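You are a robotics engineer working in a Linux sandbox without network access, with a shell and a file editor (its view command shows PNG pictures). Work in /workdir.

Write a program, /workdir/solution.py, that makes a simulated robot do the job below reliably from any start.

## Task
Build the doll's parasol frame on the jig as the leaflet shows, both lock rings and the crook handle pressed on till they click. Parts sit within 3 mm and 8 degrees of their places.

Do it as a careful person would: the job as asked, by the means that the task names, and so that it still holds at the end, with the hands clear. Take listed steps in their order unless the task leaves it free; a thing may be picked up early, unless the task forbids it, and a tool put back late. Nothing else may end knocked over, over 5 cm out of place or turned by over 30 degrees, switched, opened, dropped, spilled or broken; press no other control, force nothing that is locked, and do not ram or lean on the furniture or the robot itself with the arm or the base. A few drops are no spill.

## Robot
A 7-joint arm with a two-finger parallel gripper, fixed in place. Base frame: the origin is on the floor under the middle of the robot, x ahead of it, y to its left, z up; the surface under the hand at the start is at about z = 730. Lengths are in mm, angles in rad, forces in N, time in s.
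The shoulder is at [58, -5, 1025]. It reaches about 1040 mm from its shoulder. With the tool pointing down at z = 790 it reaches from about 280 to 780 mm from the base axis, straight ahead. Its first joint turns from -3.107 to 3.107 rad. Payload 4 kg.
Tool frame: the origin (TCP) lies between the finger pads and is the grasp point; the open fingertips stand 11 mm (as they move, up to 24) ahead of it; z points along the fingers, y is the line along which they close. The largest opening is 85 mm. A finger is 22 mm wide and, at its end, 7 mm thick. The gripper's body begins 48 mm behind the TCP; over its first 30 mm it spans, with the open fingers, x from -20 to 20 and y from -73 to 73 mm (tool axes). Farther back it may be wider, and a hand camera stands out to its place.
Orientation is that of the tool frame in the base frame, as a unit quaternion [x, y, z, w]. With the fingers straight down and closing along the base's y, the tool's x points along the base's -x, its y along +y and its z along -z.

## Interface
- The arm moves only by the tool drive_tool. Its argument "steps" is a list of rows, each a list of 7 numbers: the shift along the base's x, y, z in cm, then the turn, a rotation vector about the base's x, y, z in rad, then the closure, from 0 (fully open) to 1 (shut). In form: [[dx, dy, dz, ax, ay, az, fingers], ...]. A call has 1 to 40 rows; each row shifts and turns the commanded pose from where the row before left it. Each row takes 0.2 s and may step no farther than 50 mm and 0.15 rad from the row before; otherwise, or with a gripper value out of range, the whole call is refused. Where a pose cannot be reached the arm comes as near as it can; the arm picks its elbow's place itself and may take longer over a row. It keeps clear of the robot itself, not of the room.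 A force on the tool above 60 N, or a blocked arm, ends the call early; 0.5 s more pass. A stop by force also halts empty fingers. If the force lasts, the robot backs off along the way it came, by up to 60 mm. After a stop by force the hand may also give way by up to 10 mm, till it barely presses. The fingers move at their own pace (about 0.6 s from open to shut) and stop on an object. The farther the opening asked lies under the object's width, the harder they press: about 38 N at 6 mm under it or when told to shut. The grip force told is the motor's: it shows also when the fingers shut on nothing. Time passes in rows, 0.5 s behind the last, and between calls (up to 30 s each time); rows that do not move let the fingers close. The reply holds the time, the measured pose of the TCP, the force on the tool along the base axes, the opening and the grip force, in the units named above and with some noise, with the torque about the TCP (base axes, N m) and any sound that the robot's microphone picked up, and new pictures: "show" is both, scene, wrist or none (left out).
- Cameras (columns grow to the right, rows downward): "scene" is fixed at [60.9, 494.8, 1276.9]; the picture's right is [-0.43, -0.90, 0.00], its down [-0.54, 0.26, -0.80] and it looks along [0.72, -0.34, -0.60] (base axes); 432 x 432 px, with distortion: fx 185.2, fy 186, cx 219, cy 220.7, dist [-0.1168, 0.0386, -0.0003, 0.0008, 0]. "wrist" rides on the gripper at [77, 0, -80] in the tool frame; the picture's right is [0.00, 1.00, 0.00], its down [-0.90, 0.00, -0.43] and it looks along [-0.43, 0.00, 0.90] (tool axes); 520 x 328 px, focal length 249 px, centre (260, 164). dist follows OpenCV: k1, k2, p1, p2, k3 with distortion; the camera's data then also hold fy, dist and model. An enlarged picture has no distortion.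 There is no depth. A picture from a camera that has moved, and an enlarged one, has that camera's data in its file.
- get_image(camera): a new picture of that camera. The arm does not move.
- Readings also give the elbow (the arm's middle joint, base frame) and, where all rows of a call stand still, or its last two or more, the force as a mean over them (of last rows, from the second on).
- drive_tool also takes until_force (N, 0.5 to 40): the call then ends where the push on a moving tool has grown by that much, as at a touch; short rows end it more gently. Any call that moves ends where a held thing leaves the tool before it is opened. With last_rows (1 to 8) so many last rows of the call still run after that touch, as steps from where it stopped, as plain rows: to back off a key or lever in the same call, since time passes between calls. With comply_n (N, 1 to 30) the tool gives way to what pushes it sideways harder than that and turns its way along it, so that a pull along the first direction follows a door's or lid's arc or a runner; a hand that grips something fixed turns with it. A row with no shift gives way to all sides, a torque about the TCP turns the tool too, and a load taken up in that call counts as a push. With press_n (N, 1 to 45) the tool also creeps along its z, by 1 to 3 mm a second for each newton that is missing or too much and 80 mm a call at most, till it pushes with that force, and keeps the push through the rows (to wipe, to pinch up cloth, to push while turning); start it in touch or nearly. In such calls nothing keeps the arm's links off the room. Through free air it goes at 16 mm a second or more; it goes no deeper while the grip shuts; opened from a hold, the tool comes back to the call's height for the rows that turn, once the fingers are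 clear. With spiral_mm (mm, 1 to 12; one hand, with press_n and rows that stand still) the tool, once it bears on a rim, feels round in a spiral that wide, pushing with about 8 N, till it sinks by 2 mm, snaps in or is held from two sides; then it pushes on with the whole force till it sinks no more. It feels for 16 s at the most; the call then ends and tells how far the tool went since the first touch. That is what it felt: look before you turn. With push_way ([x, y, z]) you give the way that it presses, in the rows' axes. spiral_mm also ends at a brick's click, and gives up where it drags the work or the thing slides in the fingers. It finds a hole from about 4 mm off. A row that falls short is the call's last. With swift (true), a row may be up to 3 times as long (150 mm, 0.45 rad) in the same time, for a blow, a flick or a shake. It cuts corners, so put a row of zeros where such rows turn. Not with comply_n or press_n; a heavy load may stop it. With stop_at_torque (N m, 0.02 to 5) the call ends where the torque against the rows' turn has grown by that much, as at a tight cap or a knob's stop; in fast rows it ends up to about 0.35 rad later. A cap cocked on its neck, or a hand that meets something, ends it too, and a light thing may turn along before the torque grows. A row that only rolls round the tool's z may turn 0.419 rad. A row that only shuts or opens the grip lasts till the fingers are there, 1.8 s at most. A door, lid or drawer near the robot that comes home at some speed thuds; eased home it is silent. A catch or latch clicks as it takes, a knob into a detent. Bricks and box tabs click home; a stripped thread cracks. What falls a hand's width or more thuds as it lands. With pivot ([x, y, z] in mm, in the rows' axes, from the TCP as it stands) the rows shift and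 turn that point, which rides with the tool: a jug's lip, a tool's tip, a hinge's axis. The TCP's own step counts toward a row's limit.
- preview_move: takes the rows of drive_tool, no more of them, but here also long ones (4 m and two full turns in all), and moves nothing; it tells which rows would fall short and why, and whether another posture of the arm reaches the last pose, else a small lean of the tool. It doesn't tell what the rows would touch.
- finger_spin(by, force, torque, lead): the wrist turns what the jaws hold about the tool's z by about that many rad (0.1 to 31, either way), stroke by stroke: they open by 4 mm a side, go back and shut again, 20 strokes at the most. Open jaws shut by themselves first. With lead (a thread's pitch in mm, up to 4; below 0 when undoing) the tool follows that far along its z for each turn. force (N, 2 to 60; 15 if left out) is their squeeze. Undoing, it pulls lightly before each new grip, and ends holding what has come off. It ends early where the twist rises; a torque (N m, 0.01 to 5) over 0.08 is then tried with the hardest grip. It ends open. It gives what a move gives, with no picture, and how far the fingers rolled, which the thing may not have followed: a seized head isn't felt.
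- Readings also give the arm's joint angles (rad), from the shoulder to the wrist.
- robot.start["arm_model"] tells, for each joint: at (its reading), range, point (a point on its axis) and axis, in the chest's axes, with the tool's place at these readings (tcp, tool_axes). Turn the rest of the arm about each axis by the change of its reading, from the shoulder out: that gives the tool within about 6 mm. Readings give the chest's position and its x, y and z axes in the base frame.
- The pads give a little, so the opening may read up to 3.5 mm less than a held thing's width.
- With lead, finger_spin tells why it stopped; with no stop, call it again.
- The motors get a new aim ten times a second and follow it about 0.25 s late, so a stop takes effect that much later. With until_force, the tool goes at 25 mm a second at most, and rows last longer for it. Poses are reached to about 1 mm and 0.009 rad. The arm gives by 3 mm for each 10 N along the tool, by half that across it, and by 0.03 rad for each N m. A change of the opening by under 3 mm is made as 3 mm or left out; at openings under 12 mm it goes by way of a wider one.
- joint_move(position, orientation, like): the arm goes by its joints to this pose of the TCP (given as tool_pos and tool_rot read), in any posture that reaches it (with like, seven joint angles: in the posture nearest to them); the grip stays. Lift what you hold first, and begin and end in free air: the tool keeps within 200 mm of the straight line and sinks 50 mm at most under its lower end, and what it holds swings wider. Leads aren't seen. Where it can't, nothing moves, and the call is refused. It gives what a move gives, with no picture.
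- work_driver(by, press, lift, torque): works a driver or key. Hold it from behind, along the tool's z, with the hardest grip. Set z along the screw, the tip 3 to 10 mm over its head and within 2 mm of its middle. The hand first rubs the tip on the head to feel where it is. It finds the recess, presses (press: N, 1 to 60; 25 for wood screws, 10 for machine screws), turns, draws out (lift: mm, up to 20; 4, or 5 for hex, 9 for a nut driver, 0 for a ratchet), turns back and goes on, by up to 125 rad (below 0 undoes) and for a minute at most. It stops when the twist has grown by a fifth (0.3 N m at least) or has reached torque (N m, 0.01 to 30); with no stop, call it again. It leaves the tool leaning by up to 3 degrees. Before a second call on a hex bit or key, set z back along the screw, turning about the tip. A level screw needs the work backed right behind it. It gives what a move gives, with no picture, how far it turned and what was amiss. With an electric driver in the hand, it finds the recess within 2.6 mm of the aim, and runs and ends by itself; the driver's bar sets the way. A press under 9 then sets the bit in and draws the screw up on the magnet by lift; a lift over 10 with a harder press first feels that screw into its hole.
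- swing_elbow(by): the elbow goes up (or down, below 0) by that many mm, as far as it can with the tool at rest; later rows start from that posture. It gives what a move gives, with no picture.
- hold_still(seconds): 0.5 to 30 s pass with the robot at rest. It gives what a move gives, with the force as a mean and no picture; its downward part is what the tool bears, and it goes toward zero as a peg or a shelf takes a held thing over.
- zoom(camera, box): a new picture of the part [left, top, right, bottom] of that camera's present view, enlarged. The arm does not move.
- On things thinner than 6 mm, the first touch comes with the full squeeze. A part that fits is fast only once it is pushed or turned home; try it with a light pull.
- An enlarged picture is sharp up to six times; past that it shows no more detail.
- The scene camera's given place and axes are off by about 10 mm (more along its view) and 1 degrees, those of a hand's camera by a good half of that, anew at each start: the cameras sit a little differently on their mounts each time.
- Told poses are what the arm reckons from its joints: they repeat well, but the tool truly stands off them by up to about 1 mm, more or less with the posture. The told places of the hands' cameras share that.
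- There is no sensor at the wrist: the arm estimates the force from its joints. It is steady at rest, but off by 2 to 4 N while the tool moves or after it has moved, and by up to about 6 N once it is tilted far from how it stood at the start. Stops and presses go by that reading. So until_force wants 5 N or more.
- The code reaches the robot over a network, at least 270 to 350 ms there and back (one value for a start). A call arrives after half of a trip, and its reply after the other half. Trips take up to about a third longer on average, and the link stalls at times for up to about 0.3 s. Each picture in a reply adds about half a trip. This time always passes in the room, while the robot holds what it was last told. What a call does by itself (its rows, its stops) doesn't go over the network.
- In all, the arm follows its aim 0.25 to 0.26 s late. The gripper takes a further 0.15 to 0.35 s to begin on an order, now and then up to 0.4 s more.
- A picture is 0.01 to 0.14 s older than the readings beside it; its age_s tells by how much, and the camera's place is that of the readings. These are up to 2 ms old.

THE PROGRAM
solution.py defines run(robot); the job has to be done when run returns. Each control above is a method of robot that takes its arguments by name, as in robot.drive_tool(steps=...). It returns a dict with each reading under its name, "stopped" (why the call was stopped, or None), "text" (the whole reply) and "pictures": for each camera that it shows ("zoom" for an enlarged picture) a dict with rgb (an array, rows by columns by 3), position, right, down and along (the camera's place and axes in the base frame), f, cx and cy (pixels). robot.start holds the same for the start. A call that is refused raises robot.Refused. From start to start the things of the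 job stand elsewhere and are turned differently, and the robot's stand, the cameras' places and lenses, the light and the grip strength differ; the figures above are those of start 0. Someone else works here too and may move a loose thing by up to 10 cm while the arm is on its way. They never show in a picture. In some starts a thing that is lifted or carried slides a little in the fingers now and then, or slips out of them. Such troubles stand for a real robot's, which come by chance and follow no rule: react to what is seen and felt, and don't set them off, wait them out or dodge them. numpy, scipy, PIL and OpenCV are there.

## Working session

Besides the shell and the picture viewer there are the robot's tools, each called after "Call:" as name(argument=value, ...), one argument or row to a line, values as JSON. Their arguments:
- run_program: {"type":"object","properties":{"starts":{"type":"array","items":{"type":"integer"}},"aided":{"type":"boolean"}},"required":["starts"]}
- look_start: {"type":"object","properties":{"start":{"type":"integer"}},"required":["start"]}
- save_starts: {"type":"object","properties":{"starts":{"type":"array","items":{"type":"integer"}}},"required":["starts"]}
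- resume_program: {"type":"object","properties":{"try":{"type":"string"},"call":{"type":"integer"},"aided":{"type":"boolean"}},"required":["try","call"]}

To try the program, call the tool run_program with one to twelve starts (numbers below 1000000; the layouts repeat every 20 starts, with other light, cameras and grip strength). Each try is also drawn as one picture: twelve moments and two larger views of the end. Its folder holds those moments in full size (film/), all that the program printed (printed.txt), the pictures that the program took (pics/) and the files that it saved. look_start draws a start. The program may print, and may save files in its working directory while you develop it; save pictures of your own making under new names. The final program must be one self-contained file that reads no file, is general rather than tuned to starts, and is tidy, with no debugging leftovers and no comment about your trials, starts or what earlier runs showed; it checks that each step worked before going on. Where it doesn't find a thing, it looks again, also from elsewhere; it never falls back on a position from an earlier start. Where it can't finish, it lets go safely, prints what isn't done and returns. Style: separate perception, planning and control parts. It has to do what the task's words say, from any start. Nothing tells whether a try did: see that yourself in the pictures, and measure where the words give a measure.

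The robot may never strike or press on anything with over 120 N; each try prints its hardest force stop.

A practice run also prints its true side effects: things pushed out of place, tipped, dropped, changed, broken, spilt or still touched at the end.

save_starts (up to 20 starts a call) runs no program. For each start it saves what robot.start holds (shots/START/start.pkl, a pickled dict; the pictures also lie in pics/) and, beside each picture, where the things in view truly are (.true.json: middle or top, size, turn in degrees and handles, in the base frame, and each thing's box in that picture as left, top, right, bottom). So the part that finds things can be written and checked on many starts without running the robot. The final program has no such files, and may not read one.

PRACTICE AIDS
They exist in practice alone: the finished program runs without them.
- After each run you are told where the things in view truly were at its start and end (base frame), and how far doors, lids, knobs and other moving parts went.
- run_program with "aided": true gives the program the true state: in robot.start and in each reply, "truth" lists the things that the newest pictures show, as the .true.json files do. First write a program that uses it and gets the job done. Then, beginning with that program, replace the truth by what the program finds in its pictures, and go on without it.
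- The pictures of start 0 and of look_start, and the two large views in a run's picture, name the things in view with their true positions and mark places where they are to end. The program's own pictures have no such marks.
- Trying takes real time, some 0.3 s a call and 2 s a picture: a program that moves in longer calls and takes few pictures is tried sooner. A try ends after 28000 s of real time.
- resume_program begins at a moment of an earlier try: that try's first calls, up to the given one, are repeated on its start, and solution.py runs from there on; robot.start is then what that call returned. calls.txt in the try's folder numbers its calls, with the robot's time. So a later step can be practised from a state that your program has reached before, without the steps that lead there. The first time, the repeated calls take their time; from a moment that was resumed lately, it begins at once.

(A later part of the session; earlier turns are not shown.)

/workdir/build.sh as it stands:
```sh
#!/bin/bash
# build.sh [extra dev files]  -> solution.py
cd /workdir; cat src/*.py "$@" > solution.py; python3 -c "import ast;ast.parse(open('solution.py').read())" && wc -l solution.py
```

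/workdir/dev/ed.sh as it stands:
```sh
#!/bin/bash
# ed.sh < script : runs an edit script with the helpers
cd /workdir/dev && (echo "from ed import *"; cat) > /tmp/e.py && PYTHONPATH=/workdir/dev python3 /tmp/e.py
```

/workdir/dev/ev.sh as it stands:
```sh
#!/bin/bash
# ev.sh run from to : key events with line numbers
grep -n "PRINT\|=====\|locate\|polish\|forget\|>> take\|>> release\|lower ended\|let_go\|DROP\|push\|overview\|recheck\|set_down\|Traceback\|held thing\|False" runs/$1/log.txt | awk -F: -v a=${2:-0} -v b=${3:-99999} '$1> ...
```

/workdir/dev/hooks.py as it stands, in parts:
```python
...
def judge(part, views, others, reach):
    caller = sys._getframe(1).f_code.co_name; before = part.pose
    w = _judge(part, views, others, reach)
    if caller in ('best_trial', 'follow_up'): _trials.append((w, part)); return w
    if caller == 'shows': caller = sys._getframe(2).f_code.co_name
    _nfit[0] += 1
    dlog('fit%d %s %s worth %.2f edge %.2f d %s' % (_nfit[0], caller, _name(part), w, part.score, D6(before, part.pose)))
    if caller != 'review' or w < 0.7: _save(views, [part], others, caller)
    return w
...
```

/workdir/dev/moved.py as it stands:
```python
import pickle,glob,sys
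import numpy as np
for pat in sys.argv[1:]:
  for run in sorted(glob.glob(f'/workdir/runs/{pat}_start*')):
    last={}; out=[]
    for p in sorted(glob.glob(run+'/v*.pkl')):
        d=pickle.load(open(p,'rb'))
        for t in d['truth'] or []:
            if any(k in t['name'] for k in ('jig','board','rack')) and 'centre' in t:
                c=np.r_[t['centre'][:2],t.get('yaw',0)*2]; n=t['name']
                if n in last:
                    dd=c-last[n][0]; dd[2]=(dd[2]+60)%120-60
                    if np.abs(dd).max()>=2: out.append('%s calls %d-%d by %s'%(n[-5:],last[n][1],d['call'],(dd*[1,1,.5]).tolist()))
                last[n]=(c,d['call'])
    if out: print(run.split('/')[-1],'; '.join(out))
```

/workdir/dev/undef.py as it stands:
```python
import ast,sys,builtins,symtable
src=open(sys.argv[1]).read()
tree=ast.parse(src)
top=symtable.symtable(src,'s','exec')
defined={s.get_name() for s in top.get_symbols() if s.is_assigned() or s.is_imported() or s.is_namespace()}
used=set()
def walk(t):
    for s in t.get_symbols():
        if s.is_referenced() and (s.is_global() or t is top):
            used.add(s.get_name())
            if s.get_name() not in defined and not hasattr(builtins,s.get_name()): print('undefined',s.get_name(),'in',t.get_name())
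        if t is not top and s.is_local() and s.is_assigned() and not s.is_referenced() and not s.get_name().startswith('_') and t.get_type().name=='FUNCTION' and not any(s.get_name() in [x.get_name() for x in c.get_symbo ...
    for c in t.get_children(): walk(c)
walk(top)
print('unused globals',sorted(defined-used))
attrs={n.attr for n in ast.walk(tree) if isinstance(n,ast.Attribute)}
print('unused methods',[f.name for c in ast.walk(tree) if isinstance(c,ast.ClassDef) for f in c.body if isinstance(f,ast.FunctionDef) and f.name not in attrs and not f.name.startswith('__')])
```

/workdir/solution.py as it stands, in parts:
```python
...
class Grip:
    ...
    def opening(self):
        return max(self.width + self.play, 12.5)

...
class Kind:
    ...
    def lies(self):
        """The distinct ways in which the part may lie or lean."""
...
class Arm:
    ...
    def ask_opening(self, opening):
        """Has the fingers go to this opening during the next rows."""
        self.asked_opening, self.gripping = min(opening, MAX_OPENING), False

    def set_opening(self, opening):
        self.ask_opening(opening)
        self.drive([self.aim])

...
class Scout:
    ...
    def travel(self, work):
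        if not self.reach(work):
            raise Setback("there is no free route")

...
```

```bash
cd /workdir && dev/ed.sh <<'E'
sub(J,"""    def take(self, part, way):
        \"\"\"Grips the part and gets it out from where it lies.\"\"\"
        arm, grip = self.arm, way.grip
        arm.ask_opening(grip.opening)
        self.travel(way.path)
""","""    def arrive(self, way, opening):
        \"\"\"Brings the empty hand to the start of a way, with this opening.
        The fingers narrow only there, as something may pass between them on the route.\"\"\"
        self.arm.ask_opening(max(opening, self.arm.asked_opening))
        self.travel(way.path)
        self.arm.set_opening(opening)

    def take(self, part, way):
        \"\"\"Grips the part and gets it out from where it lies.\"\"\"
        arm, grip = self.arm, way.grip
        self.arrive(way, grip.opening)
""")
sub(J,"""        arm.ask_opening(0)
        self.travel(way.path)
""","""        self.arrive(way, 0)
""")
sub(J,"""        self.travel(way.path)
        self.arm.set_opening(way.grip.width)
""","""        self.arrive(way, way.grip.width)
""")
E
grep -n "ask_opening" src/*.py; ./build.sh dev/hooks.py dev/drop3.py; cp -r src dev/src_062; python3 dev/undef.py solution.py | grep -v "unused local"
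```

```text
src/50_arm.py:93:    def ask_opening(self, opening):
src/50_arm.py:98:        self.ask_opening(opening)
src/55_scout.py:87:            self.arm.ask_opening(MAX_OPENING)
src/60_job.py:33:        self.arm.ask_opening(max(opening, self.arm.asked_opening))
3041 solution.py
unused globals ['run']
unused methods []
```

Call:
run_program(
  starts=[259,260,261,262,263,264],
  aided=true,
)

```text
start 259: the program ran to its end; ended at 1025 s after 429 calls; force stops 0; side effects: none; picture: runs/062_start259/film.png
truly, at the start (base frame, mm): short black notch middle [407.0, -197.0, 742.0], turned 103.0 degrees; yellow stop sleeve middle [582.0, -23.0, 753.0], turned -90.0 degrees; tall green runner middle [718.0, -61.0, 752.0], turned 25.0 degrees; gold tip cup middle [610.0, -191.0, 736.0], turned -172.0 degrees; red collar middle [652.0, -23.0, 751.0], turned -90.0 degrees; long bamboo rib middle [596.0, 610.0, 760.0], turned 5.0 degrees; red stretcher middle [458.0, 597.0, 755.0], turned 5.0 degrees; long bamboo rib middle [600.0, 576.0, 760.0], turned 5.0 degrees; red stretcher middle [461.0, 563.0, 755.0], turned 5.0 degrees; long bamboo rib middle [603.0, 542.0, 760.0], turned 5.0 degrees; red stretcher middle [465.0, 529.0, 755.0], turned 5.0 degrees; long bamboo rib middle [606.0, 508.0, 760.0], turned 5.0 degrees; red stretcher middle [468.0, 495.0, 755.0], turned 5.0 degrees; long bamboo rib middle [609.0, 475.0, 760.0], turned 5.0 degrees; red stretcher middle [471.0, 462.0, 755.0], turned 5.0 degrees; long bamboo rib middle [612.0, 441.0, 760.0], turned 5.0 degrees
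truly, at the end (base frame, mm): short black notch middle [553.0, 220.0, 776.0], turned 150.0 degrees; tall green runner middle [552.0, 220.0, 832.0], turned 32.0 degrees; gold tip cup middle [552.0, 220.0, 896.0], turned -132.0 degrees; red collar middle [553.0, 220.0, 908.0], turned -75.0 degrees; long bamboo rib middle [474.0, 176.0, 778.0], turned -150.0 degrees; red stretcher middle [509.0, 195.0, 801.0], turned -150.0 degrees; long bamboo rib middle [475.0, 265.0, 778.0], turned 150.0 degrees; red stretcher middle [509.0, 245.0, 801.0], turned 150.0 degrees; long bamboo rib middle [553.0, 309.0, 778.0], turned 90.0 degrees; red stretcher middle [552.0, 271.0, 801.0], turned 89.0 degrees; long bamboo rib middle [629.0, 264.0, 778.0], turned 30.0 degrees; red stretcher middle [596.0, 245.0, 801.0], turned 29.0 degrees; long bamboo rib middle [630.0, 176.0, 778.0], turned -30.0 degrees; red stretcher middle [596.0, 195.0, 801.0], turned -30.0 degrees; long bamboo rib middle [553.0, 131.0, 778.0], turned -90.0 degrees; white lock ring middle [553.0, 220.0, 783.0], turned -60.0 degrees
forced: the held thing left the tool
The frame is built.

start 260: the program ran to its end; ended at 944 s after 395 calls; force stops 0; side effects: none; picture: runs/062_start260/film.png
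truly, at the start (base frame, mm): short black notch middle [712.0, -259.0, 748.0], turned -159.0 degrees; yellow stop sleeve middle [582.0, -123.0, 753.0], turned -90.0 degrees; tall green runner middle [414.0, -267.0, 759.0], turned 167.0 degrees; gold tip cup middle [734.0, -183.0, 736.0], turned 130.0 degrees; red collar middle [652.0, -123.0, 751.0], turned -90.0 degrees; long bamboo rib middle [571.0, 515.0, 760.0], turned 5.0 degrees; red stretcher middle [433.0, 502.0, 755.0], turned 5.0 degrees; long bamboo rib middle [574.0, 481.0, 760.0], turned 5.0 degrees; red stretcher middle [436.0, 468.0, 755.0], turned 5.0 degrees; long bamboo rib middle [577.0, 447.0, 760.0], turned 5.0 degrees; red stretcher middle [439.0, 434.0, 755.0], turned 5.0 degrees; long bamboo rib middle [581.0, 413.0, 760.0], turned 5.0 degrees; red stretcher middle [442.0, 400.0, 755.0], turned 5.0 degrees; long bamboo rib middle [584.0, 379.0, 760.0], turned 5.0 degrees; red stretcher middle [446.0, 366.0, 755.0], turned 5.0 degrees; long bamboo rib middle [587.0, 346.0, 760.0], turned 5.0 degrees
truly, at the end (base frame, mm): short black notch middle [553.0, 120.0, 776.0], turned 150.0 degrees; tall green runner middle [553.0, 120.0, 832.0], turned -151.0 degrees; gold tip cup middle [553.0, 121.0, 896.0], turned -174.0 degrees; red collar middle [553.0, 120.0, 908.0], turned -60.0 degrees; long bamboo rib middle [476.0, 76.0, 778.0], turned -150.0 degrees; red stretcher middle [509.0, 95.0, 801.0], turned -150.0 degrees; long bamboo rib middle [475.0, 165.0, 778.0], turned 150.0 degrees; red stretcher middle [508.0, 146.0, 801.0], turned 151.0 degrees; long bamboo rib middle [552.0, 209.0, 778.0], turned 90.0 degrees; red stretcher middle [553.0, 171.0, 801.0], turned 90.0 degrees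; long bamboo rib middle [629.0, 164.0, 778.0], turned 30.0 degrees; red stretcher middle [597.0, 145.0, 801.0], turned 31.0 degrees; long bamboo rib middle [629.0, 76.0, 778.0], turned -30.0 degrees; red stretcher middle [596.0, 94.0, 801.0], turned -30.0 degrees; long bamboo rib middle [552.0, 33.0, 778.0], turned -90.0 degrees; white lock ring middle [553.0, 120.0, 783.0], turned -60.0 degrees
forced: the held thing left the tool
The frame is built.

start 261: the program ran to its end; ended at 1665 s after 596 calls; force stops 0; side effects: frame runner on the floor; picture: runs/062_start261/film.png
truly, at the start (base frame, mm): short black notch middle [504.0, 154.0, 754.0], turned -61.0 degrees; yellow stop sleeve middle [603.0, 286.0, 753.0], turned -48.0 degrees; tall green runner middle [685.0, 149.0, 752.0], turned -98.0 degrees; gold tip cup middle [799.0, 213.0, 736.0], turned -89.0 degrees; red collar middle [655.0, 333.0, 751.0], turned -48.0 degrees; long bamboo rib middle [220.0, 680.0, 760.0], turned 45.0 degrees; long bamboo rib middle [269.0, 632.0, 760.0], turned 45.0 degrees; white lock ring middle [551.0, 239.0, 752.0], turned -48.0 degrees; white lock ring middle [608.0, 177.0, 752.0], turned -48.0 degrees; crook handle middle [717.0, 266.0, 774.0], turned -48.0 degrees; hub board middle [605.0, 232.0, 743.0], turned -48.0 degrees
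truly, at the end (base frame, mm): short black notch middle [412.0, 440.0, 776.0], turned -45.0 degrees; yellow stop sleeve middle [412.0, 440.0, 799.0], turned -28.0 degrees; gold tip cup middle [799.0, 213.0, 736.0], turned -89.0 degrees; long bamboo rib middle [389.0, 355.0, 778.0], turned -105.0 degrees; red stretcher middle [50.0, 652.0, 755.0], turned 45.0 degrees; long bamboo rib middle [326.0, 417.0, 778.0], turned -165.0 degrees; red stretcher middle [74.0, 628.0, 755.0], turned 45.0 degrees; long bamboo rib middle [349.0, 503.0, 778.0], turned 135.0 degrees; red stretcher middle [99.0, 605.0, 755.0], turned 45.0 degrees; long bamboo rib middle [434.0, 526.0, 778.0], turned 75.0 degrees; red stretcher middle [123.0, 581.0, 755.0], turned 45.0 degrees; long bamboo rib middle [498.0, 464.0, 778.0], turned 15.0 degrees; red stretcher middle [147.0, 557.0, 755.0], turned 45.0 degrees; long bamboo rib middle [474.0, 378.0, 778.0], turned -45.0 degrees; red stretcher middle [171.0, 533.0, 755.0], turned 45.0 degrees; white lock ring middle [412.0, 440.0, 783.0], turned 31.0 degrees
forced: the held thing left the tool
forced: the held thing left the tool
forced: the held thing left the tool
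no runner is to be seen
no runner is to be seen
no runner is to be seen
no runner is to be seen
no runner is to be seen
no runner is to be seen
no runner is to be seen
Stopped: no runner is to be seen
Not done: runner, stretcher, stretcher, stretcher, stretcher

start 262: the program ran to its end; ended at 943 s after 406 calls; force stops 0; side effects: none; picture: runs/062_start262/film.png
truly, at the start (base frame, mm): short black notch middle [369.0, -107.0, 748.0], turned 100.0 degrees; yellow stop sleeve middle [573.0, -79.0, 753.0], turned -86.0 degrees; tall green runner middle [434.0, -202.0, 764.0], turned -154.0 degrees; gold tip cup middle [737.0, -212.0, 736.0], turned 20.0 degrees; red collar middle [643.0, -74.0, 751.0], turned -86.0 degrees; long bamboo rib middle [625.0, 576.0, 760.0], turned -1.0 degrees; red stretcher middle [487.0, 577.0, 755.0], turned -1.0 degrees; long bamboo rib middle [625.0, 542.0, 760.0], turned -1.0 degrees; red stretcher middle [486.0, 543.0, 755.0], turned -1.0 degrees; long bamboo rib middle [625.0, 508.0, 760.0], turned -1.0 degrees; red stretcher middle [486.0, 509.0, 755.0], turned -1.0 degrees; long bamboo rib middle [624.0, 474.0, 760.0], turned -1.0 degrees; red stretcher middle [486.0, 475.0, 755.0], turned -1.0 degrees; long bamboo rib middle [624.0, 440.0, 760.0], turned -1.0 degrees; red stretcher middle [485.0, 441.0, 755.0], turned -1.0 degrees; long bamboo rib middle [624.0, 406.0, 760.0], turned -1.0 degrees
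truly, at the end (base frame, mm): short black notch middle [552.0, 170.0, 776.0], turned 32.0 degrees; tall green runner middle [552.0, 170.0, 832.0], turned -91.0 degrees; gold tip cup middle [552.0, 170.0, 896.0], turned 32.0 degrees; red collar middle [552.0, 170.0, 908.0], turned -75.0 degrees; long bamboo rib middle [475.0, 126.0, 778.0], turned -150.0 degrees; red stretcher middle [508.0, 146.0, 801.0], turned -150.0 degrees; long bamboo rib middle [476.0, 214.0, 778.0], turned 150.0 degrees; red stretcher middle [508.0, 196.0, 801.0], turned 150.0 degrees; long bamboo rib middle [552.0, 259.0, 778.0], turned 90.0 degrees; red stretcher middle [553.0, 221.0, 801.0], turned 90.0 degrees; long bamboo rib middle [629.0, 215.0, 778.0], turned 30.0 degrees; red stretcher middle [596.0, 195.0, 801.0], turned 30.0 degrees; long bamboo rib middle [628.0, 126.0, 778.0], turned -30.0 degrees; red stretcher middle [596.0, 145.0, 801.0], turned -30.0 degrees; long bamboo rib middle [553.0, 82.0, 778.0], turned -90.0 degrees; white lock ring middle [552.0, 170.0, 783.0], turned -12.0 degrees
forced: the held thing left the tool
The frame is built.

start 263: the program ran to its end; ended at 2038 s after 756 calls; force stops 0; side effects: none; picture: runs/062_start263/film.png
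truly, at the start (base frame, mm): short black notch middle [477.0, 194.0, 754.0], turned 41.0 degrees; yellow stop sleeve middle [569.0, 325.0, 753.0], turned -45.0 degrees; tall green runner middle [588.0, 104.0, 752.0], turned 78.0 degrees; gold tip cup middle [660.0, 180.0, 736.0], turned -20.0 degrees; red collar middle [619.0, 374.0, 751.0], turned -45.0 degrees; long bamboo rib middle [118.0, 793.0, 760.0], turned 55.0 degrees; red stretcher middle [39.0, 679.0, 755.0], turned 55.0 degrees; long bamboo rib middle [146.0, 773.0, 760.0], turned 55.0 degrees; red stretcher middle [67.0, 659.0, 755.0], turned 55.0 degrees; long bamboo rib middle [174.0, 754.0, 760.0], turned 55.0 degrees; red stretcher middle [95.0, 640.0, 755.0], turned 55.0 degrees; long bamboo rib middle [202.0, 734.0, 760.0], turned 55.0 degrees; red stretcher middle [123.0, 621.0, 755.0], turned 55.0 degrees; long bamboo rib middle [230.0, 715.0, 760.0], turned 55.0 degrees; red stretcher middle [151.0, 601.0, 755.0], turned 55.0 degrees; long bamboo rib middle [258.0, 695.0, 760.0], turned 55.0 degrees
truly, at the end (base frame, mm): tall green runner middle [376.0, 475.0, 832.0], turned 135.0 degrees; gold tip cup middle [376.0, 475.0, 896.0], turned 64.0 degrees; red collar middle [376.0, 476.0, 908.0], turned -2.0 degrees; long bamboo rib middle [354.0, 389.0, 778.0], turned -105.0 degrees; red stretcher middle [364.0, 426.0, 801.0], turned -106.0 degrees; long bamboo rib middle [292.0, 453.0, 778.0], turned -165.0 degrees; red stretcher middle [328.0, 462.0, 801.0], turned -165.0 degrees; long bamboo rib middle [314.0, 537.0, 778.0], turned 135.0 degrees; red stretcher middle [341.0, 511.0, 801.0], turned 135.0 degrees; long bamboo rib middle [399.0, 561.0, 778.0], turned 75.0 degrees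; red stretcher middle [389.0, 524.0, 801.0], turned 75.0 degrees; long bamboo rib middle [461.0, 498.0, 778.0], turned 15.0 degrees; red stretcher middle [425.0, 489.0, 801.0], turned 15.0 degrees; long bamboo rib middle [440.0, 412.0, 778.0], turned -45.0 degrees; red stretcher middle [413.0, 440.0, 801.0], turned -45.0 degrees; white lock ring middle [376.0, 475.0, 783.0], turned 13.0 degrees
stopped in row 6: the held thing left the tool; the commande
stopped in row 6: the held thing left the tool; the commande
forced: the held thing left the tool
forced: the held thing left the tool
forced: the held thing left the tool
forced: the held thing left the tool
forced: the held thing left the tool
forced: the held thing left the tool
stopped in row 6: the held thing left the tool; the commande
no good grip on the crook handle was found
The frame is built.

start 264: the program ran to its end; ended at 1587 s after 662 calls; force stops 0; side effects: none; picture: runs/062_start264/film.png
truly, at the start (base frame, mm): short black notch middle [379.0, 105.0, 751.0], turned -1.0 degrees; yellow stop sleeve middle [499.0, 254.0, 753.0], turned -45.0 degrees; tall green runner middle [453.0, 26.0, 759.0], turned 12.0 degrees; gold tip cup middle [576.0, 49.0, 736.0], turned 81.0 degrees; red collar middle [548.0, 303.0, 751.0], turned -45.0 degrees; long bamboo rib middle [46.0, 734.0, 760.0], turned 56.0 degrees; long bamboo rib middle [75.0, 715.0, 760.0], turned 56.0 degrees; long bamboo rib middle [103.0, 696.0, 760.0], turned 56.0 degrees; long bamboo rib middle [131.0, 677.0, 760.0], turned 56.0 degrees; long bamboo rib middle [159.0, 658.0, 760.0], turned 56.0 degrees; long bamboo rib middle [187.0, 639.0, 760.0], turned 56.0 degrees; white lock ring middle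 [449.0, 204.0, 752.0], turned -45.0 degrees; white lock ring middle [508.0, 145.0, 752.0], turned -45.0 degrees; crook handle middle [613.0, 238.0, 774.0], turned -45.0 degrees; hub board middle [503.0, 199.0, 743.0], turned -45.0 degrees; blue frame jig middle [305.0, 404.0, 830.0], turned -45.0 degrees
truly, at the end (base frame, mm): tall green runner middle [306.0, 405.0, 832.0], turned 137.0 degrees; gold tip cup middle [306.0, 405.0, 896.0], turned -127.0 degrees; red collar middle [306.0, 405.0, 908.0], turned 4.0 degrees; long bamboo rib middle [284.0, 320.0, 778.0], turned -105.0 degrees; red stretcher middle [294.0, 355.0, 801.0], turned -105.0 degrees; long bamboo rib middle [221.0, 382.0, 778.0], turned -165.0 degrees; red stretcher middle [257.0, 391.0, 801.0], turned -165.0 degrees; long bamboo rib middle [243.0, 466.0, 778.0], turned 135.0 degrees; red stretcher middle [269.0, 440.0, 801.0], turned 135.0 degrees; long bamboo rib middle [328.0, 489.0, 778.0], turned 75.0 degrees; red stretcher middle [318.0, 454.0, 801.0], turned 74.0 degrees; long bamboo rib middle [390.0, 428.0, 778.0], turned 15.0 degrees; red stretcher middle [354.0, 418.0, 801.0], turned 15.0 degrees; long bamboo rib middle [368.0, 343.0, 778.0], turned -45.0 degrees; red stretcher middle [342.0, 370.0, 801.0], turned -46.0 degrees; white lock ring middle [306.0, 405.0, 783.0], turned 19.0 degrees
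forced: the held thing left the tool
the lock ring went home without a click
the runner isn't where it was
forced: the held thing left the tool
forced: the held thing left the tool
forced: the held thing left the tool
forced: the held thing left the tool
forced: the held thing left the tool
The frame is built.
```

```bash
cd /workdir; python3 dev/moved.py 062; for r in runs/06[012]_start*; do grep -h -B2 "FORCED DROP runner" $r/log.txt | grep -v "drive_tool2 " | sed "s|^|${r##*/} |" | cut -c1-120; done; N=$(grep -n "FORCED DROP runner" runs/062_start261/log.txt | head -1 | cut -d: -f1); sed -n $((N-13)),$((N))p runs/062_start261/log.txt | grep -v joints | cut -c1-140; W=125 dev/ev.sh 062_start263 | sed -n '/= 19 crook/,$p' | grep -v "lower ended\|locate" | head -40
```

```text
060_start247   #187 461.5s drive_tool20 up63  pos [400.2 332.7 889.8] F [1.5 0.3 1.4] w 26.8  
060_start247 PRINT FORCED DROP runner at [400. 333. 890.]
060_start247 --
060_start247   #216 547.4s drive_tool11 up152  pos [424.5 307.1 984.3] F [-1.8  2.4 -1.7] w 26.8  heard: thud
060_start247 PRINT FORCED DROP runner at [424. 307. 985.]
060_start248   #187 456.4s drive_tool30 up167  pos [617.9 121.  992.9] F [-1.  -2.   1.8] w 26.9  heard: thud
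060_start248 PRINT FORCED DROP runner at [618. 122. 993.]
060_start253   #287 725.0s drive_tool22 up149  pos [535.6  59.3 965. ] F [-2.7 -0.9  1.5] w 26.9  
060_start253 PRINT FORCED DROP runner at [536.  59. 965.]
061_start252   #296 800.4s drive_tool28 up179  pos [402.4 448.  989.7] F [ 0.9  0.2 -0.2] w 26.6  heard: thud
061_start252 PRINT FORCED DROP runner at [403. 448. 990.]
061_start254   #187 474.7s drive_tool10 up45  pos [ 509.3 -162.9  861. ] F [ 0.7  1.2 -0.5] w 26.8  
061_start254 PRINT FORCED DROP runner at [ 510. -163.  861.]
061_start256   #346 999.0s drive_tool21 up140  pos [407.7 422.4 963.7] F [-0.2 -0.2  2.8] w 26.8  
061_start256 PRINT FORCED DROP runner at [408. 422. 964.]
062_start260   #203 512.9s drive_tool7 up35  pos [ 490.7 -221.7  859.6] F [-0.6  1.9  0. ] w 26.9  
062_start260 PRINT FORCED DROP runner at [ 490. -222.  861.]
062_start261   #259 672.0s drive_tool20 up169  pos [499.9 331.4 984.6] F [ 0.1 -0.2 -1. ] w 26.9  
062_start261 PRINT FORCED DROP runner at [500. 331. 984.]
062_start264   #324 789.8s drive_tool11 up45  pos [470.5 117.1 860.3] F [-2.2 -1.5  1.9] w 26.9  
062_start264 PRINT FORCED DROP runner at [470. 117. 860.]
<< advance cpu 4.5
>> advance ========== 9 runner
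>> take runner at [686. 149. 752.] up [-0.  0.  1.] w 21.0 at [18.  0. 47.] z [-0.71 -0.   -0.71] cost 1.7 waycost 0.3
  #252 654.5s drive_tool22 up113  pos [671.8 160.3 815. ] F [-0.5 -0.5 -0.2] w 32.4  
  #253 655.6s drive_tool1 up0  pos [672.1 159.5 815.3] F [-0.3 -0.5  0.3] w 32.4  
  pic72 #254 zoom 2.8 view-aim [ 0.45 -0.06  0.12] q [0.76 0.93 0.29 1.56 0.96 0.64 1.09]
fit87 take runner True d [-0.26 -0.06 -0.03 -0.02  0.    0.17] | 1.12
  #255 657.5s drive_tool2 up-0  pos [672.1 159.7 815.1] F [-0.3  0.   1.7] w 32.4  
  #256 660.2s drive_tool9 up-5 {'until_force': 8.0} pos [672.1 159.4 777.1] F [ 0.2 -0.3 -0.7] w 32.4  
  #257 661.7s drive_tool1 up0  pos [672.1 159.3 777.4] F [ 0.1 -0.3 -0.5] w 20.9  
  #258 663.7s drive_tool6 up38  pos [671.9 159.5 815.5] F [-0.6  0.7 -0.3] w 20.9  
  #259 672.0s drive_tool20 up169  pos [499.9 331.4 984.6] F [ 0.1 -0.2 -1. ] w 26.9  
  #260 673.7s drive_tool2 up0  pos [500.1 331.1 984.3] F [ 0.2 -0.2 -0.9] w 12.0  heard: thud
PRINT FORCED DROP runner at [500. 331. 984.]
1020:= 19 crook handle
1021:take crook handle at [684 308 774] up [-0.06 0 1 ] w 13.0 at [4 0 58] z [0 0 -1] cost -0.3 waycost 1.3
1029: #587 1476.5s drive_tool6 up38 pos [676.9 317.8 836.8] F [-0.3 -1.1 0.6] w 2.7 stopped in row 6: the held thing left the
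1031:PRINT the arm stopped on its way: stopped in row 6: the held thing left the tool; the commanded pose is now the measured
1033:forget crook handle [-14 0 25]
1053:fit217 polish crook handle FOUND mid [695.77 357.62 748.63] up [0.51 -0.82 -0.27] moved 0 | 0.88/0.59 rival 0.81/3 0.81/
1054:= 19 crook handle
1059: #606 1540.2s drive_tool3 up0 {'press_n': 5.0, 'push_way': [0, 0, -1], 'until_force': 16.0} pos [696.6 343.7 781.5] F [-
1061:forget crook handle [697 358 749]
1071:fit219 polish crook handle FOUND mid [696.07 359.49 744.06] up [0.39 -0.92 0.02] moved 3 | 0.84/0.55 rival 0.76/8 0.70/9
1076: #618 1593.7s drive_tool3 up0 {'press_n': 5.0, 'push_way': [0, 0, -1], 'until_force': 16.0} pos [696.4 345.5 780.1] F [-
1077: #619 1595.1s drive_tool3 up0 {'press_n': 5.0, 'push_way': [0, 0, -1], 'until_force': 16.0} pos [695.9 356.7 775.3] F [-
1079:forget crook handle [697 373 744]
1090:fit221 polish crook handle FOUND mid [696.28 359.69 743.92] up [0.4 -0.92 -0.03] moved 1 | 0.87/0.61 rival 0.83/7 0.66/6
1095: #632 1646.4s drive_tool3 up0 {'press_n': 5.0, 'push_way': [0, 0, -1], 'until_force': 16.0} pos [697.2 343.2 780.2] F [-
1096: #633 1647.8s drive_tool3 up0 {'press_n': 5.0, 'push_way': [0, 0, -1], 'until_force': 16.0} pos [697 355.2 777.7] F [-2.
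1098:forget crook handle [697 371 744]
1108:fit223 polish crook handle FOUND mid [702.85 365.57 744.44] up [0.35 -0.92 -0.17] moved 4 | 0.86/0.58 rival 0.80/4 0.75/
1113: #645 1687.4s drive_tool3 up0 {'press_n': 5.0, 'push_way': [0, 0, -1], 'until_force': 16.0} pos [699.9 350.6 779.2] F [-
1115:forget crook handle [704 367 744]
1126:fit225 polish crook handle FOUND mid [705.44 366.48 744.06] up [0.34 -0.93 -0.16] moved 2 | 0.88/0.60 rival 0.73/5 0.69/
1131: #658 1735.9s drive_tool3 up0 {'press_n': 5.0, 'push_way': [0, 0, -1], 'until_force': 16.0} pos [702.5 352.8 779.2] F [-
1132: #659 1737.3s drive_tool3 up0 {'press_n': 5.0, 'push_way': [0, 0, -1], 'until_force': 16.0} pos [705 363.4 776.1] F [-1.
1134:forget crook handle [709 379 744]
1144:fit227 polish crook handle FOUND mid [706.38 367.07 743.46] up [0.34 -0.93 -0.12] moved 2 | 0.90/0.61 rival 0.84/5 0.83/
1146:PRINT no good grip on the crook handle was found
1149:= 19 crook handle
1154: #672 1783.8s drive_tool3 up0 {'press_n': 5.0, 'push_way': [0, 0, -1], 'until_force': 16.0} pos [702.6 350.2 780.2] F [-
1155: #673 1785.2s drive_tool3 up0 {'press_n': 5.0, 'push_way': [0, 0, -1], 'until_force': 16.0} pos [704.8 361.2 776.2] F [-
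1157:forget crook handle [709 378 743]
1168:fit229 polish crook handle FOUND mid [706.38 366.75 743.62] up [0.33 -0.93 -0.16] moved 1 | 0.86/0.59 rival 0.72/4 0.72/
1173: #686 1835.4s drive_tool3 up0 {'press_n': 5.0, 'push_way': [0, 0, -1], 'until_force': 16.0} pos [703.3 350.8 779.8] F [-
1174: #687 1836.8s drive_tool3 up0 {'press_n': 5.0, 'push_way': [0, 0, -1], 'until_force': 16.0} pos [705.6 360.9 776.8] F [-
1176:forget crook handle [710 378 744]
1186:fit231 polish crook handle FOUND mid [707.75 366.27 743.53] up [0.32 -0.93 -0.16] moved 1 | 0.87/0.58 rival 0.79/6 0.79/
1191: #699 1875.8s drive_tool3 up0 {'press_n': 5.0, 'push_way': [0, 0, -1], 'until_force': 16.0} pos [684.5 395 769.1] F [-0.
1193:forget crook handle [708 367 744]
1204:fit233 polish crook handle FOUND mid [706.28 366.83 743.7 ] up [0.33 -0.93 -0.16] moved 2 | 0.85/0.57 rival 0.76/3 0.61/
1205:take crook handle at [706 367 744] up [0.33 -0.93 -0.16] w 13.0 at [15 -15 5] z [-0.66 0.66 0.34] cost 4.0 waycost 1.5
1214:set_down 
```

```bash
cd /workdir && sed -n 1054,1080p runs/062_start263/log.txt | grep -v "joints" | cut -c1-175 | grep -v "^fit\|pic" ; cd runs/062_start263; python3 ../../dev/vs.py 2 0.9 f219a_polish*.jpg f219b_polish*.jpg f219c_polish*.jpg f231c_polish*.jpg; sed -n '/^def crook_grips/,/^def /p' ../../src/10_models.py | head -50
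```

```text
>> advance ========== 19 crook handle
>> drag 
  #603 1534.3s drive_tool4 up-8  pos [697.  343.9 827.2] F [-0.7  0.   0.7] w 2.7  
  #604 1535.8s drive_tool1 up0  pos [697.1 343.8 827.2] F [-0.7  0.   0.7] w 0.0  
  #605 1538.8s drive_tool11 up-4 {'until_force': 5.0} pos [696.9 343.2 785.4] F [-0.4  0.4  0.7] w 0.0  
  #606 1540.2s drive_tool3 up0 {'press_n': 5.0, 'push_way': [0, 0, -1], 'until_force': 16.0} pos [696.6 343.7 781.5] F [-0.2  0.2  0.2] w 0.0  
  #607 1542.0s drive_tool5 up38  pos [696.6 343.6 820.1] F [-0.5 -0.7  0.9] w 0.0  
>> forget crook handle [697. 358. 749.]
>> identify crook handle [[697.0, 358.0, 749.0]]
  #608 1543.7s drive_tool3 up55  pos [676.6 358.4 875.4] F [-0.2 -0.3  0. ] w 0.0  
  #610 1553.5s drive_tool40 up1  pos [662.9 328.5 874.3] F [-0.4  0.1  0.7] w 0.0  
  #611 1555.5s drive_tool6 up0  pos [697.9 347.8 875. ] F [-1.7 -0.3  0.7] w 0.0  
  #613 1577.7s drive_tool24 up0  pos [677.5 348.  867.6] F [-1.3 -0.2  1.5] w 0.0  
>> drag 
  #615 1588.0s drive_tool28 up0  pos [696.2 345.2 821.6] F [-1.1 -1.   0.9] w 0.0  
  #616 1589.1s drive_tool1 up0  pos [696.4 345.2 821.8] F [-1.1 -1.2  0.6] w 0.0  
  #617 1592.1s drive_tool11 up-4 {'until_force': 5.0} pos [696.3 345.7 780.6] F [-0.9  0.6  1.7] w 0.0  
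  #618 1593.7s drive_tool3 up0 {'press_n': 5.0, 'push_way': [0, 0, -1], 'until_force': 16.0} pos [696.4 345.5 780.1] F [-1.5  1.3  4.1] w 0.0  
  #619 1595.1s drive_tool3 up0 {'press_n': 5.0, 'push_way': [0, 0, -1], 'until_force': 16.0} pos [695.9 356.7 775.3] F [-0.4 -0.3 -0.3] w 0.0  
  #620 1596.9s drive_tool5 up38  pos [695.7 357.4 814.6] F [-2.3  0.6  0.2] w 0.0  
>> forget crook handle [697. 373. 744.]
>> identify crook handle [[697.0, 373.0, 744.0]]
def crook_grips():
    """Grips over the hook, best with the camera where it sees the socket, across the shaft from any side,
    and, for a crook that lies flat, round both the shaft and the hook's end."""
    over = [pinch(13, lean * DEG, x, 33, 2 + abs(lean) / 30)
            for lean, x in ((0, 15), (15, 9), (-15, -7), (30, 3), (-30, -3))]
    over += [over[0].moved(shift(18, 0, 41) @ turn_y(angle * DEG) @ shift(-18, 0, -41), cost=4)
             for angle in (-90, -45, 45, 90)]
    slanting = [pinch(13, lean * DEG, 22 * np.cos(lean * DEG) - 5.6, 2, 2) for lean in (45, 52)]
    across = [grip.moved(turn_z(spin)) for grip in with_reversed(slanting, 0.3) + side_grips(13, 13, (70, 90, 110), 4)
              for spin in np.arange(0, 360, 15) * DEG]
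    flat = [Grip(shift(x, 0, z) @ turn_z(side * np.pi / 2) @ tool_axes(0, np.pi / 2) @ shift(z=past - fingertip(width)),
                 width, 9 - past / 2)
            for x, z, width in ((0, 25, 13), (18, 40, 48.9)) for side in (1, -1) for past in (4.5, 2.5)]
    return with_reversed(over, -2.3) + [replace(grip, firm=False) for grip in across + with_reversed(flat, 0.3)]


# Colours are ranges of brightness, hue (degrees, from yellow towards red) and chroma; see View.tint.
TABLE_TOP = ((-0.5, 0.25), (-53, -32), (0.12, 0.19))
WOOD = ((-1.0, 0.35), (26, 37), (0.33, 0.48))
BAMBOO = ((-0.9, 0.6), (14, 22), (0.3, 0.6))
BLUE = ((-0.8, 0.0), (-143, -127), (0.2, 0.35))
WHITE = ((0.2, 0.9), (-180, 180), (0, 0.11))
BLACK = ((-2.5, -0.7), (-180, 180), (0, 0.12))
GREEN = ((-1.7, -0.4), (-64, -44), (0.35, 0.85))
GOLD = ((-1.2, 0.5), (5, 18), (0.7, 1.8))
RED = ((-1.3, 0.0), (68, 96), (0.6, 1.4))
BROWN = ((-1.4, -0.45), (39, 60), (0.3, 0.7))


@dataclass(eq=False)
class Kind:
    """A kind of part. It looks the same after each of so many turns (0: after any), and perhaps flipped over.
    A view of it agrees with its model by `agreement` at least; see judge.
    `pushes` are like grips, but set the fingertips on top of the part to press it home."""
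    name: str
    shape: Shape
    colour: tuple
    grips: list = ()
    turns: int = 1
    flip_height: float = None
    agreement: float = 0.68
    pushes: list = ()

    def twins(self):
        """The poses in which the part looks the same."""
        count = self.turns or 24
        flips = [np.eye(4)] + ([] if self.flip_height is None else [shift(z=self.flip_height) @ turn_x(np.pi)])
        return [flip @ turn_z(2 * np.pi * k / count) for flip in flips for k in range(count)]
```

View /workdir/dev/s.png

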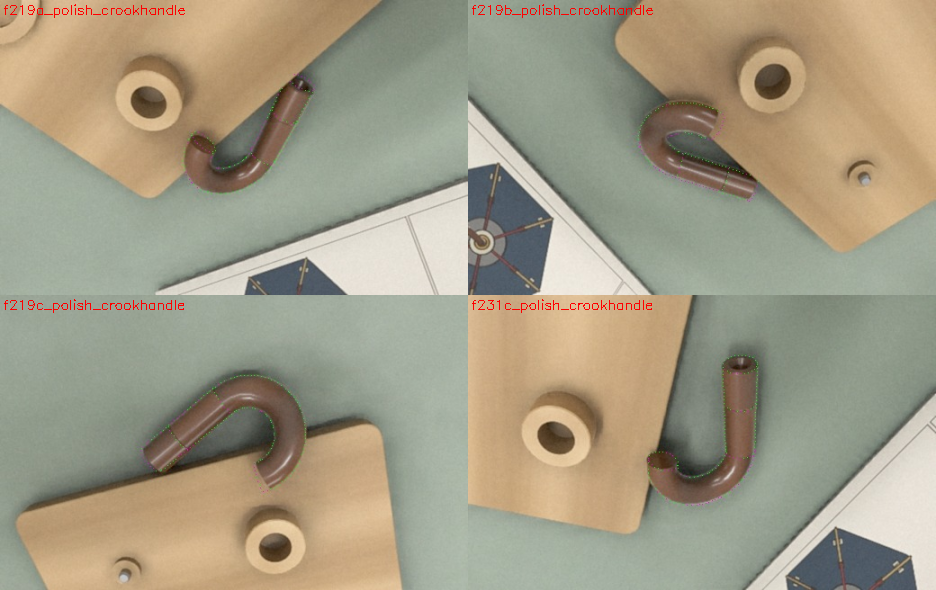

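```bash
cd /workdir; ./build.sh; awk 'length>120' solution.py | wc -l; grep -n -i "trial\b\|start [0-9]\|debug\|TODO\|truth\|aided\|earlier run\|print(" solution.py | grep -v "trial\.\|trial in\|trial =\|(trial\|\[trial" | cut -c1-150; grep -n "#" solution.py | grep -v "=====" | cut -c1-170 | sed 's/^\([0-9]*\):.*  #/\1: #/' ; sed -n 1,32p solution.py
```

```text
2887 solution.py
0
1048:    def footprint(self, points, grown=0.0):
1063:            inside = stencil.footprint(patch)
1064:            around = stencil.footprint(patch, 20) & ~inside & ~stencil.footprint(whole)
1076:        return cv2.erode(self.footprint(self.places[np.isin(labels, large)]) if len(large) else bare, np.ones((3, 3)))
1231:def best_trial(kind, poses, views, others):
1261:        part, worth = best_trial(part.kind, [part.pose @ move for move in moves], views, others)
1276:    part, worth = best_trial(kind, poses, views, others)
1922:        bare &= ~chart.footprint(apply(body.pose, body.shape.corners))
2861:                print(f"Setback: {reason}")
2885:        print(f"Stopped: {reason}")
2887:    print("Not done: " + ", ".join(step.kind.name for step in builder.left) if builder.left else "The frame is built.")
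21:# Geometry
292:# Models of the things and of the hand
542:# Colours are ranges of brightness, hue (degrees, from yellow towards red) and chroma; see View.tint.
717:# Perception: pictures and the fitting of shapes to them
987:# Perception: finding things
1297: # The hand hides nearly all of it.
1305: # The camera looks at its thin side, where only a slide along it shows well.
1339:# Planning: the arm's postures and its routes
1346: # With the forearm rolled farther than this, the wrist has little room left.
1711:# Planning: grips, the ways to and from the parts' places, and viewpoints
2016:# Control: the arm, its gripper and its camera
2145:# Control: looking round
2363: # The jig's middle is white, too.
2442:# Control: taking and placing parts
2446: # N per mm, mm per N
2515: # The fingertips are caught, or have slid off.
2625:# The job
2630: # A lock ring that stops higher than this rests on something other than its catch.
2741: # A chamfer may have led it aside: go on from there.
2839: # The fingers may have shut on the stick, or on whatever else is there.
"""Builds the doll's parasol frame on its jig.

The file has five parts: geometry, models of the things, perception, planning and control;
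the job at its end puts them together. Lengths are in mm, angles in rad, forces in N.
Poses are 4 x 4 matrices in the base frame unless their name says otherwise.
"""
import contextlib
import functools
import itertools
import re
from dataclasses import dataclass, field, replace

import cv2
import numpy as np
from scipy.ndimage import map_coordinates
from scipy.spatial import ConvexHull, KDTree
from scipy.spatial.distance import cdist
from scipy.spatial.transform import Rotation

# ======================================================================================
# Geometry
# ======================================================================================

DEG = np.pi / 180
SIXTH = np.pi / 3
UP = np.array([0.0, 0.0, 1.0])


def shift(x=0.0, y=0.0, z=0.0):
    pose = np.eye(4)
    pose[:3, 3] = x, y, z
    return pose
```

```bash
cd /workdir && grep -c "guess" src/*.py | tr '\n' ' '; sed -i 's/\bbest_trial\b/best_guess/g; s/\btrials\b/guesses/g; s/\btrial\b/guess/g' src/*.py; sed -i "s/'best_trial'/'best_guess'/" dev/hooks.py; awk 'length>120' src/*.py; grep -n -i "trial" src/*.py; ./build.sh; python3 dev/undef.py solution.py | grep -v "unused local"; diff <(cat dev/src_062/*.py | sed 's/\bbest_trial\b/best_guess/g; s/\btrials\b/guesses/g; s/\btrial\b/guess/g') solution.py && echo same-but-names; cp -r src dev/src_063; cp solution.py dev/solution_063.py; md5sum solution.py
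```

```text
src/00_geometry.py:0 src/10_models.py:0 src/20_fitting.py:0 src/30_finding.py:0 src/40_motion.py:0 src/45_handling.py:0 src/50_arm.py:0 src/55_scout.py:0 src/60_job.py:0 2887 solution.py
unused globals ['run']
unused methods []
same-but-names
aedde592a3163e6c9d246e3eaa51264a  solution.py
```

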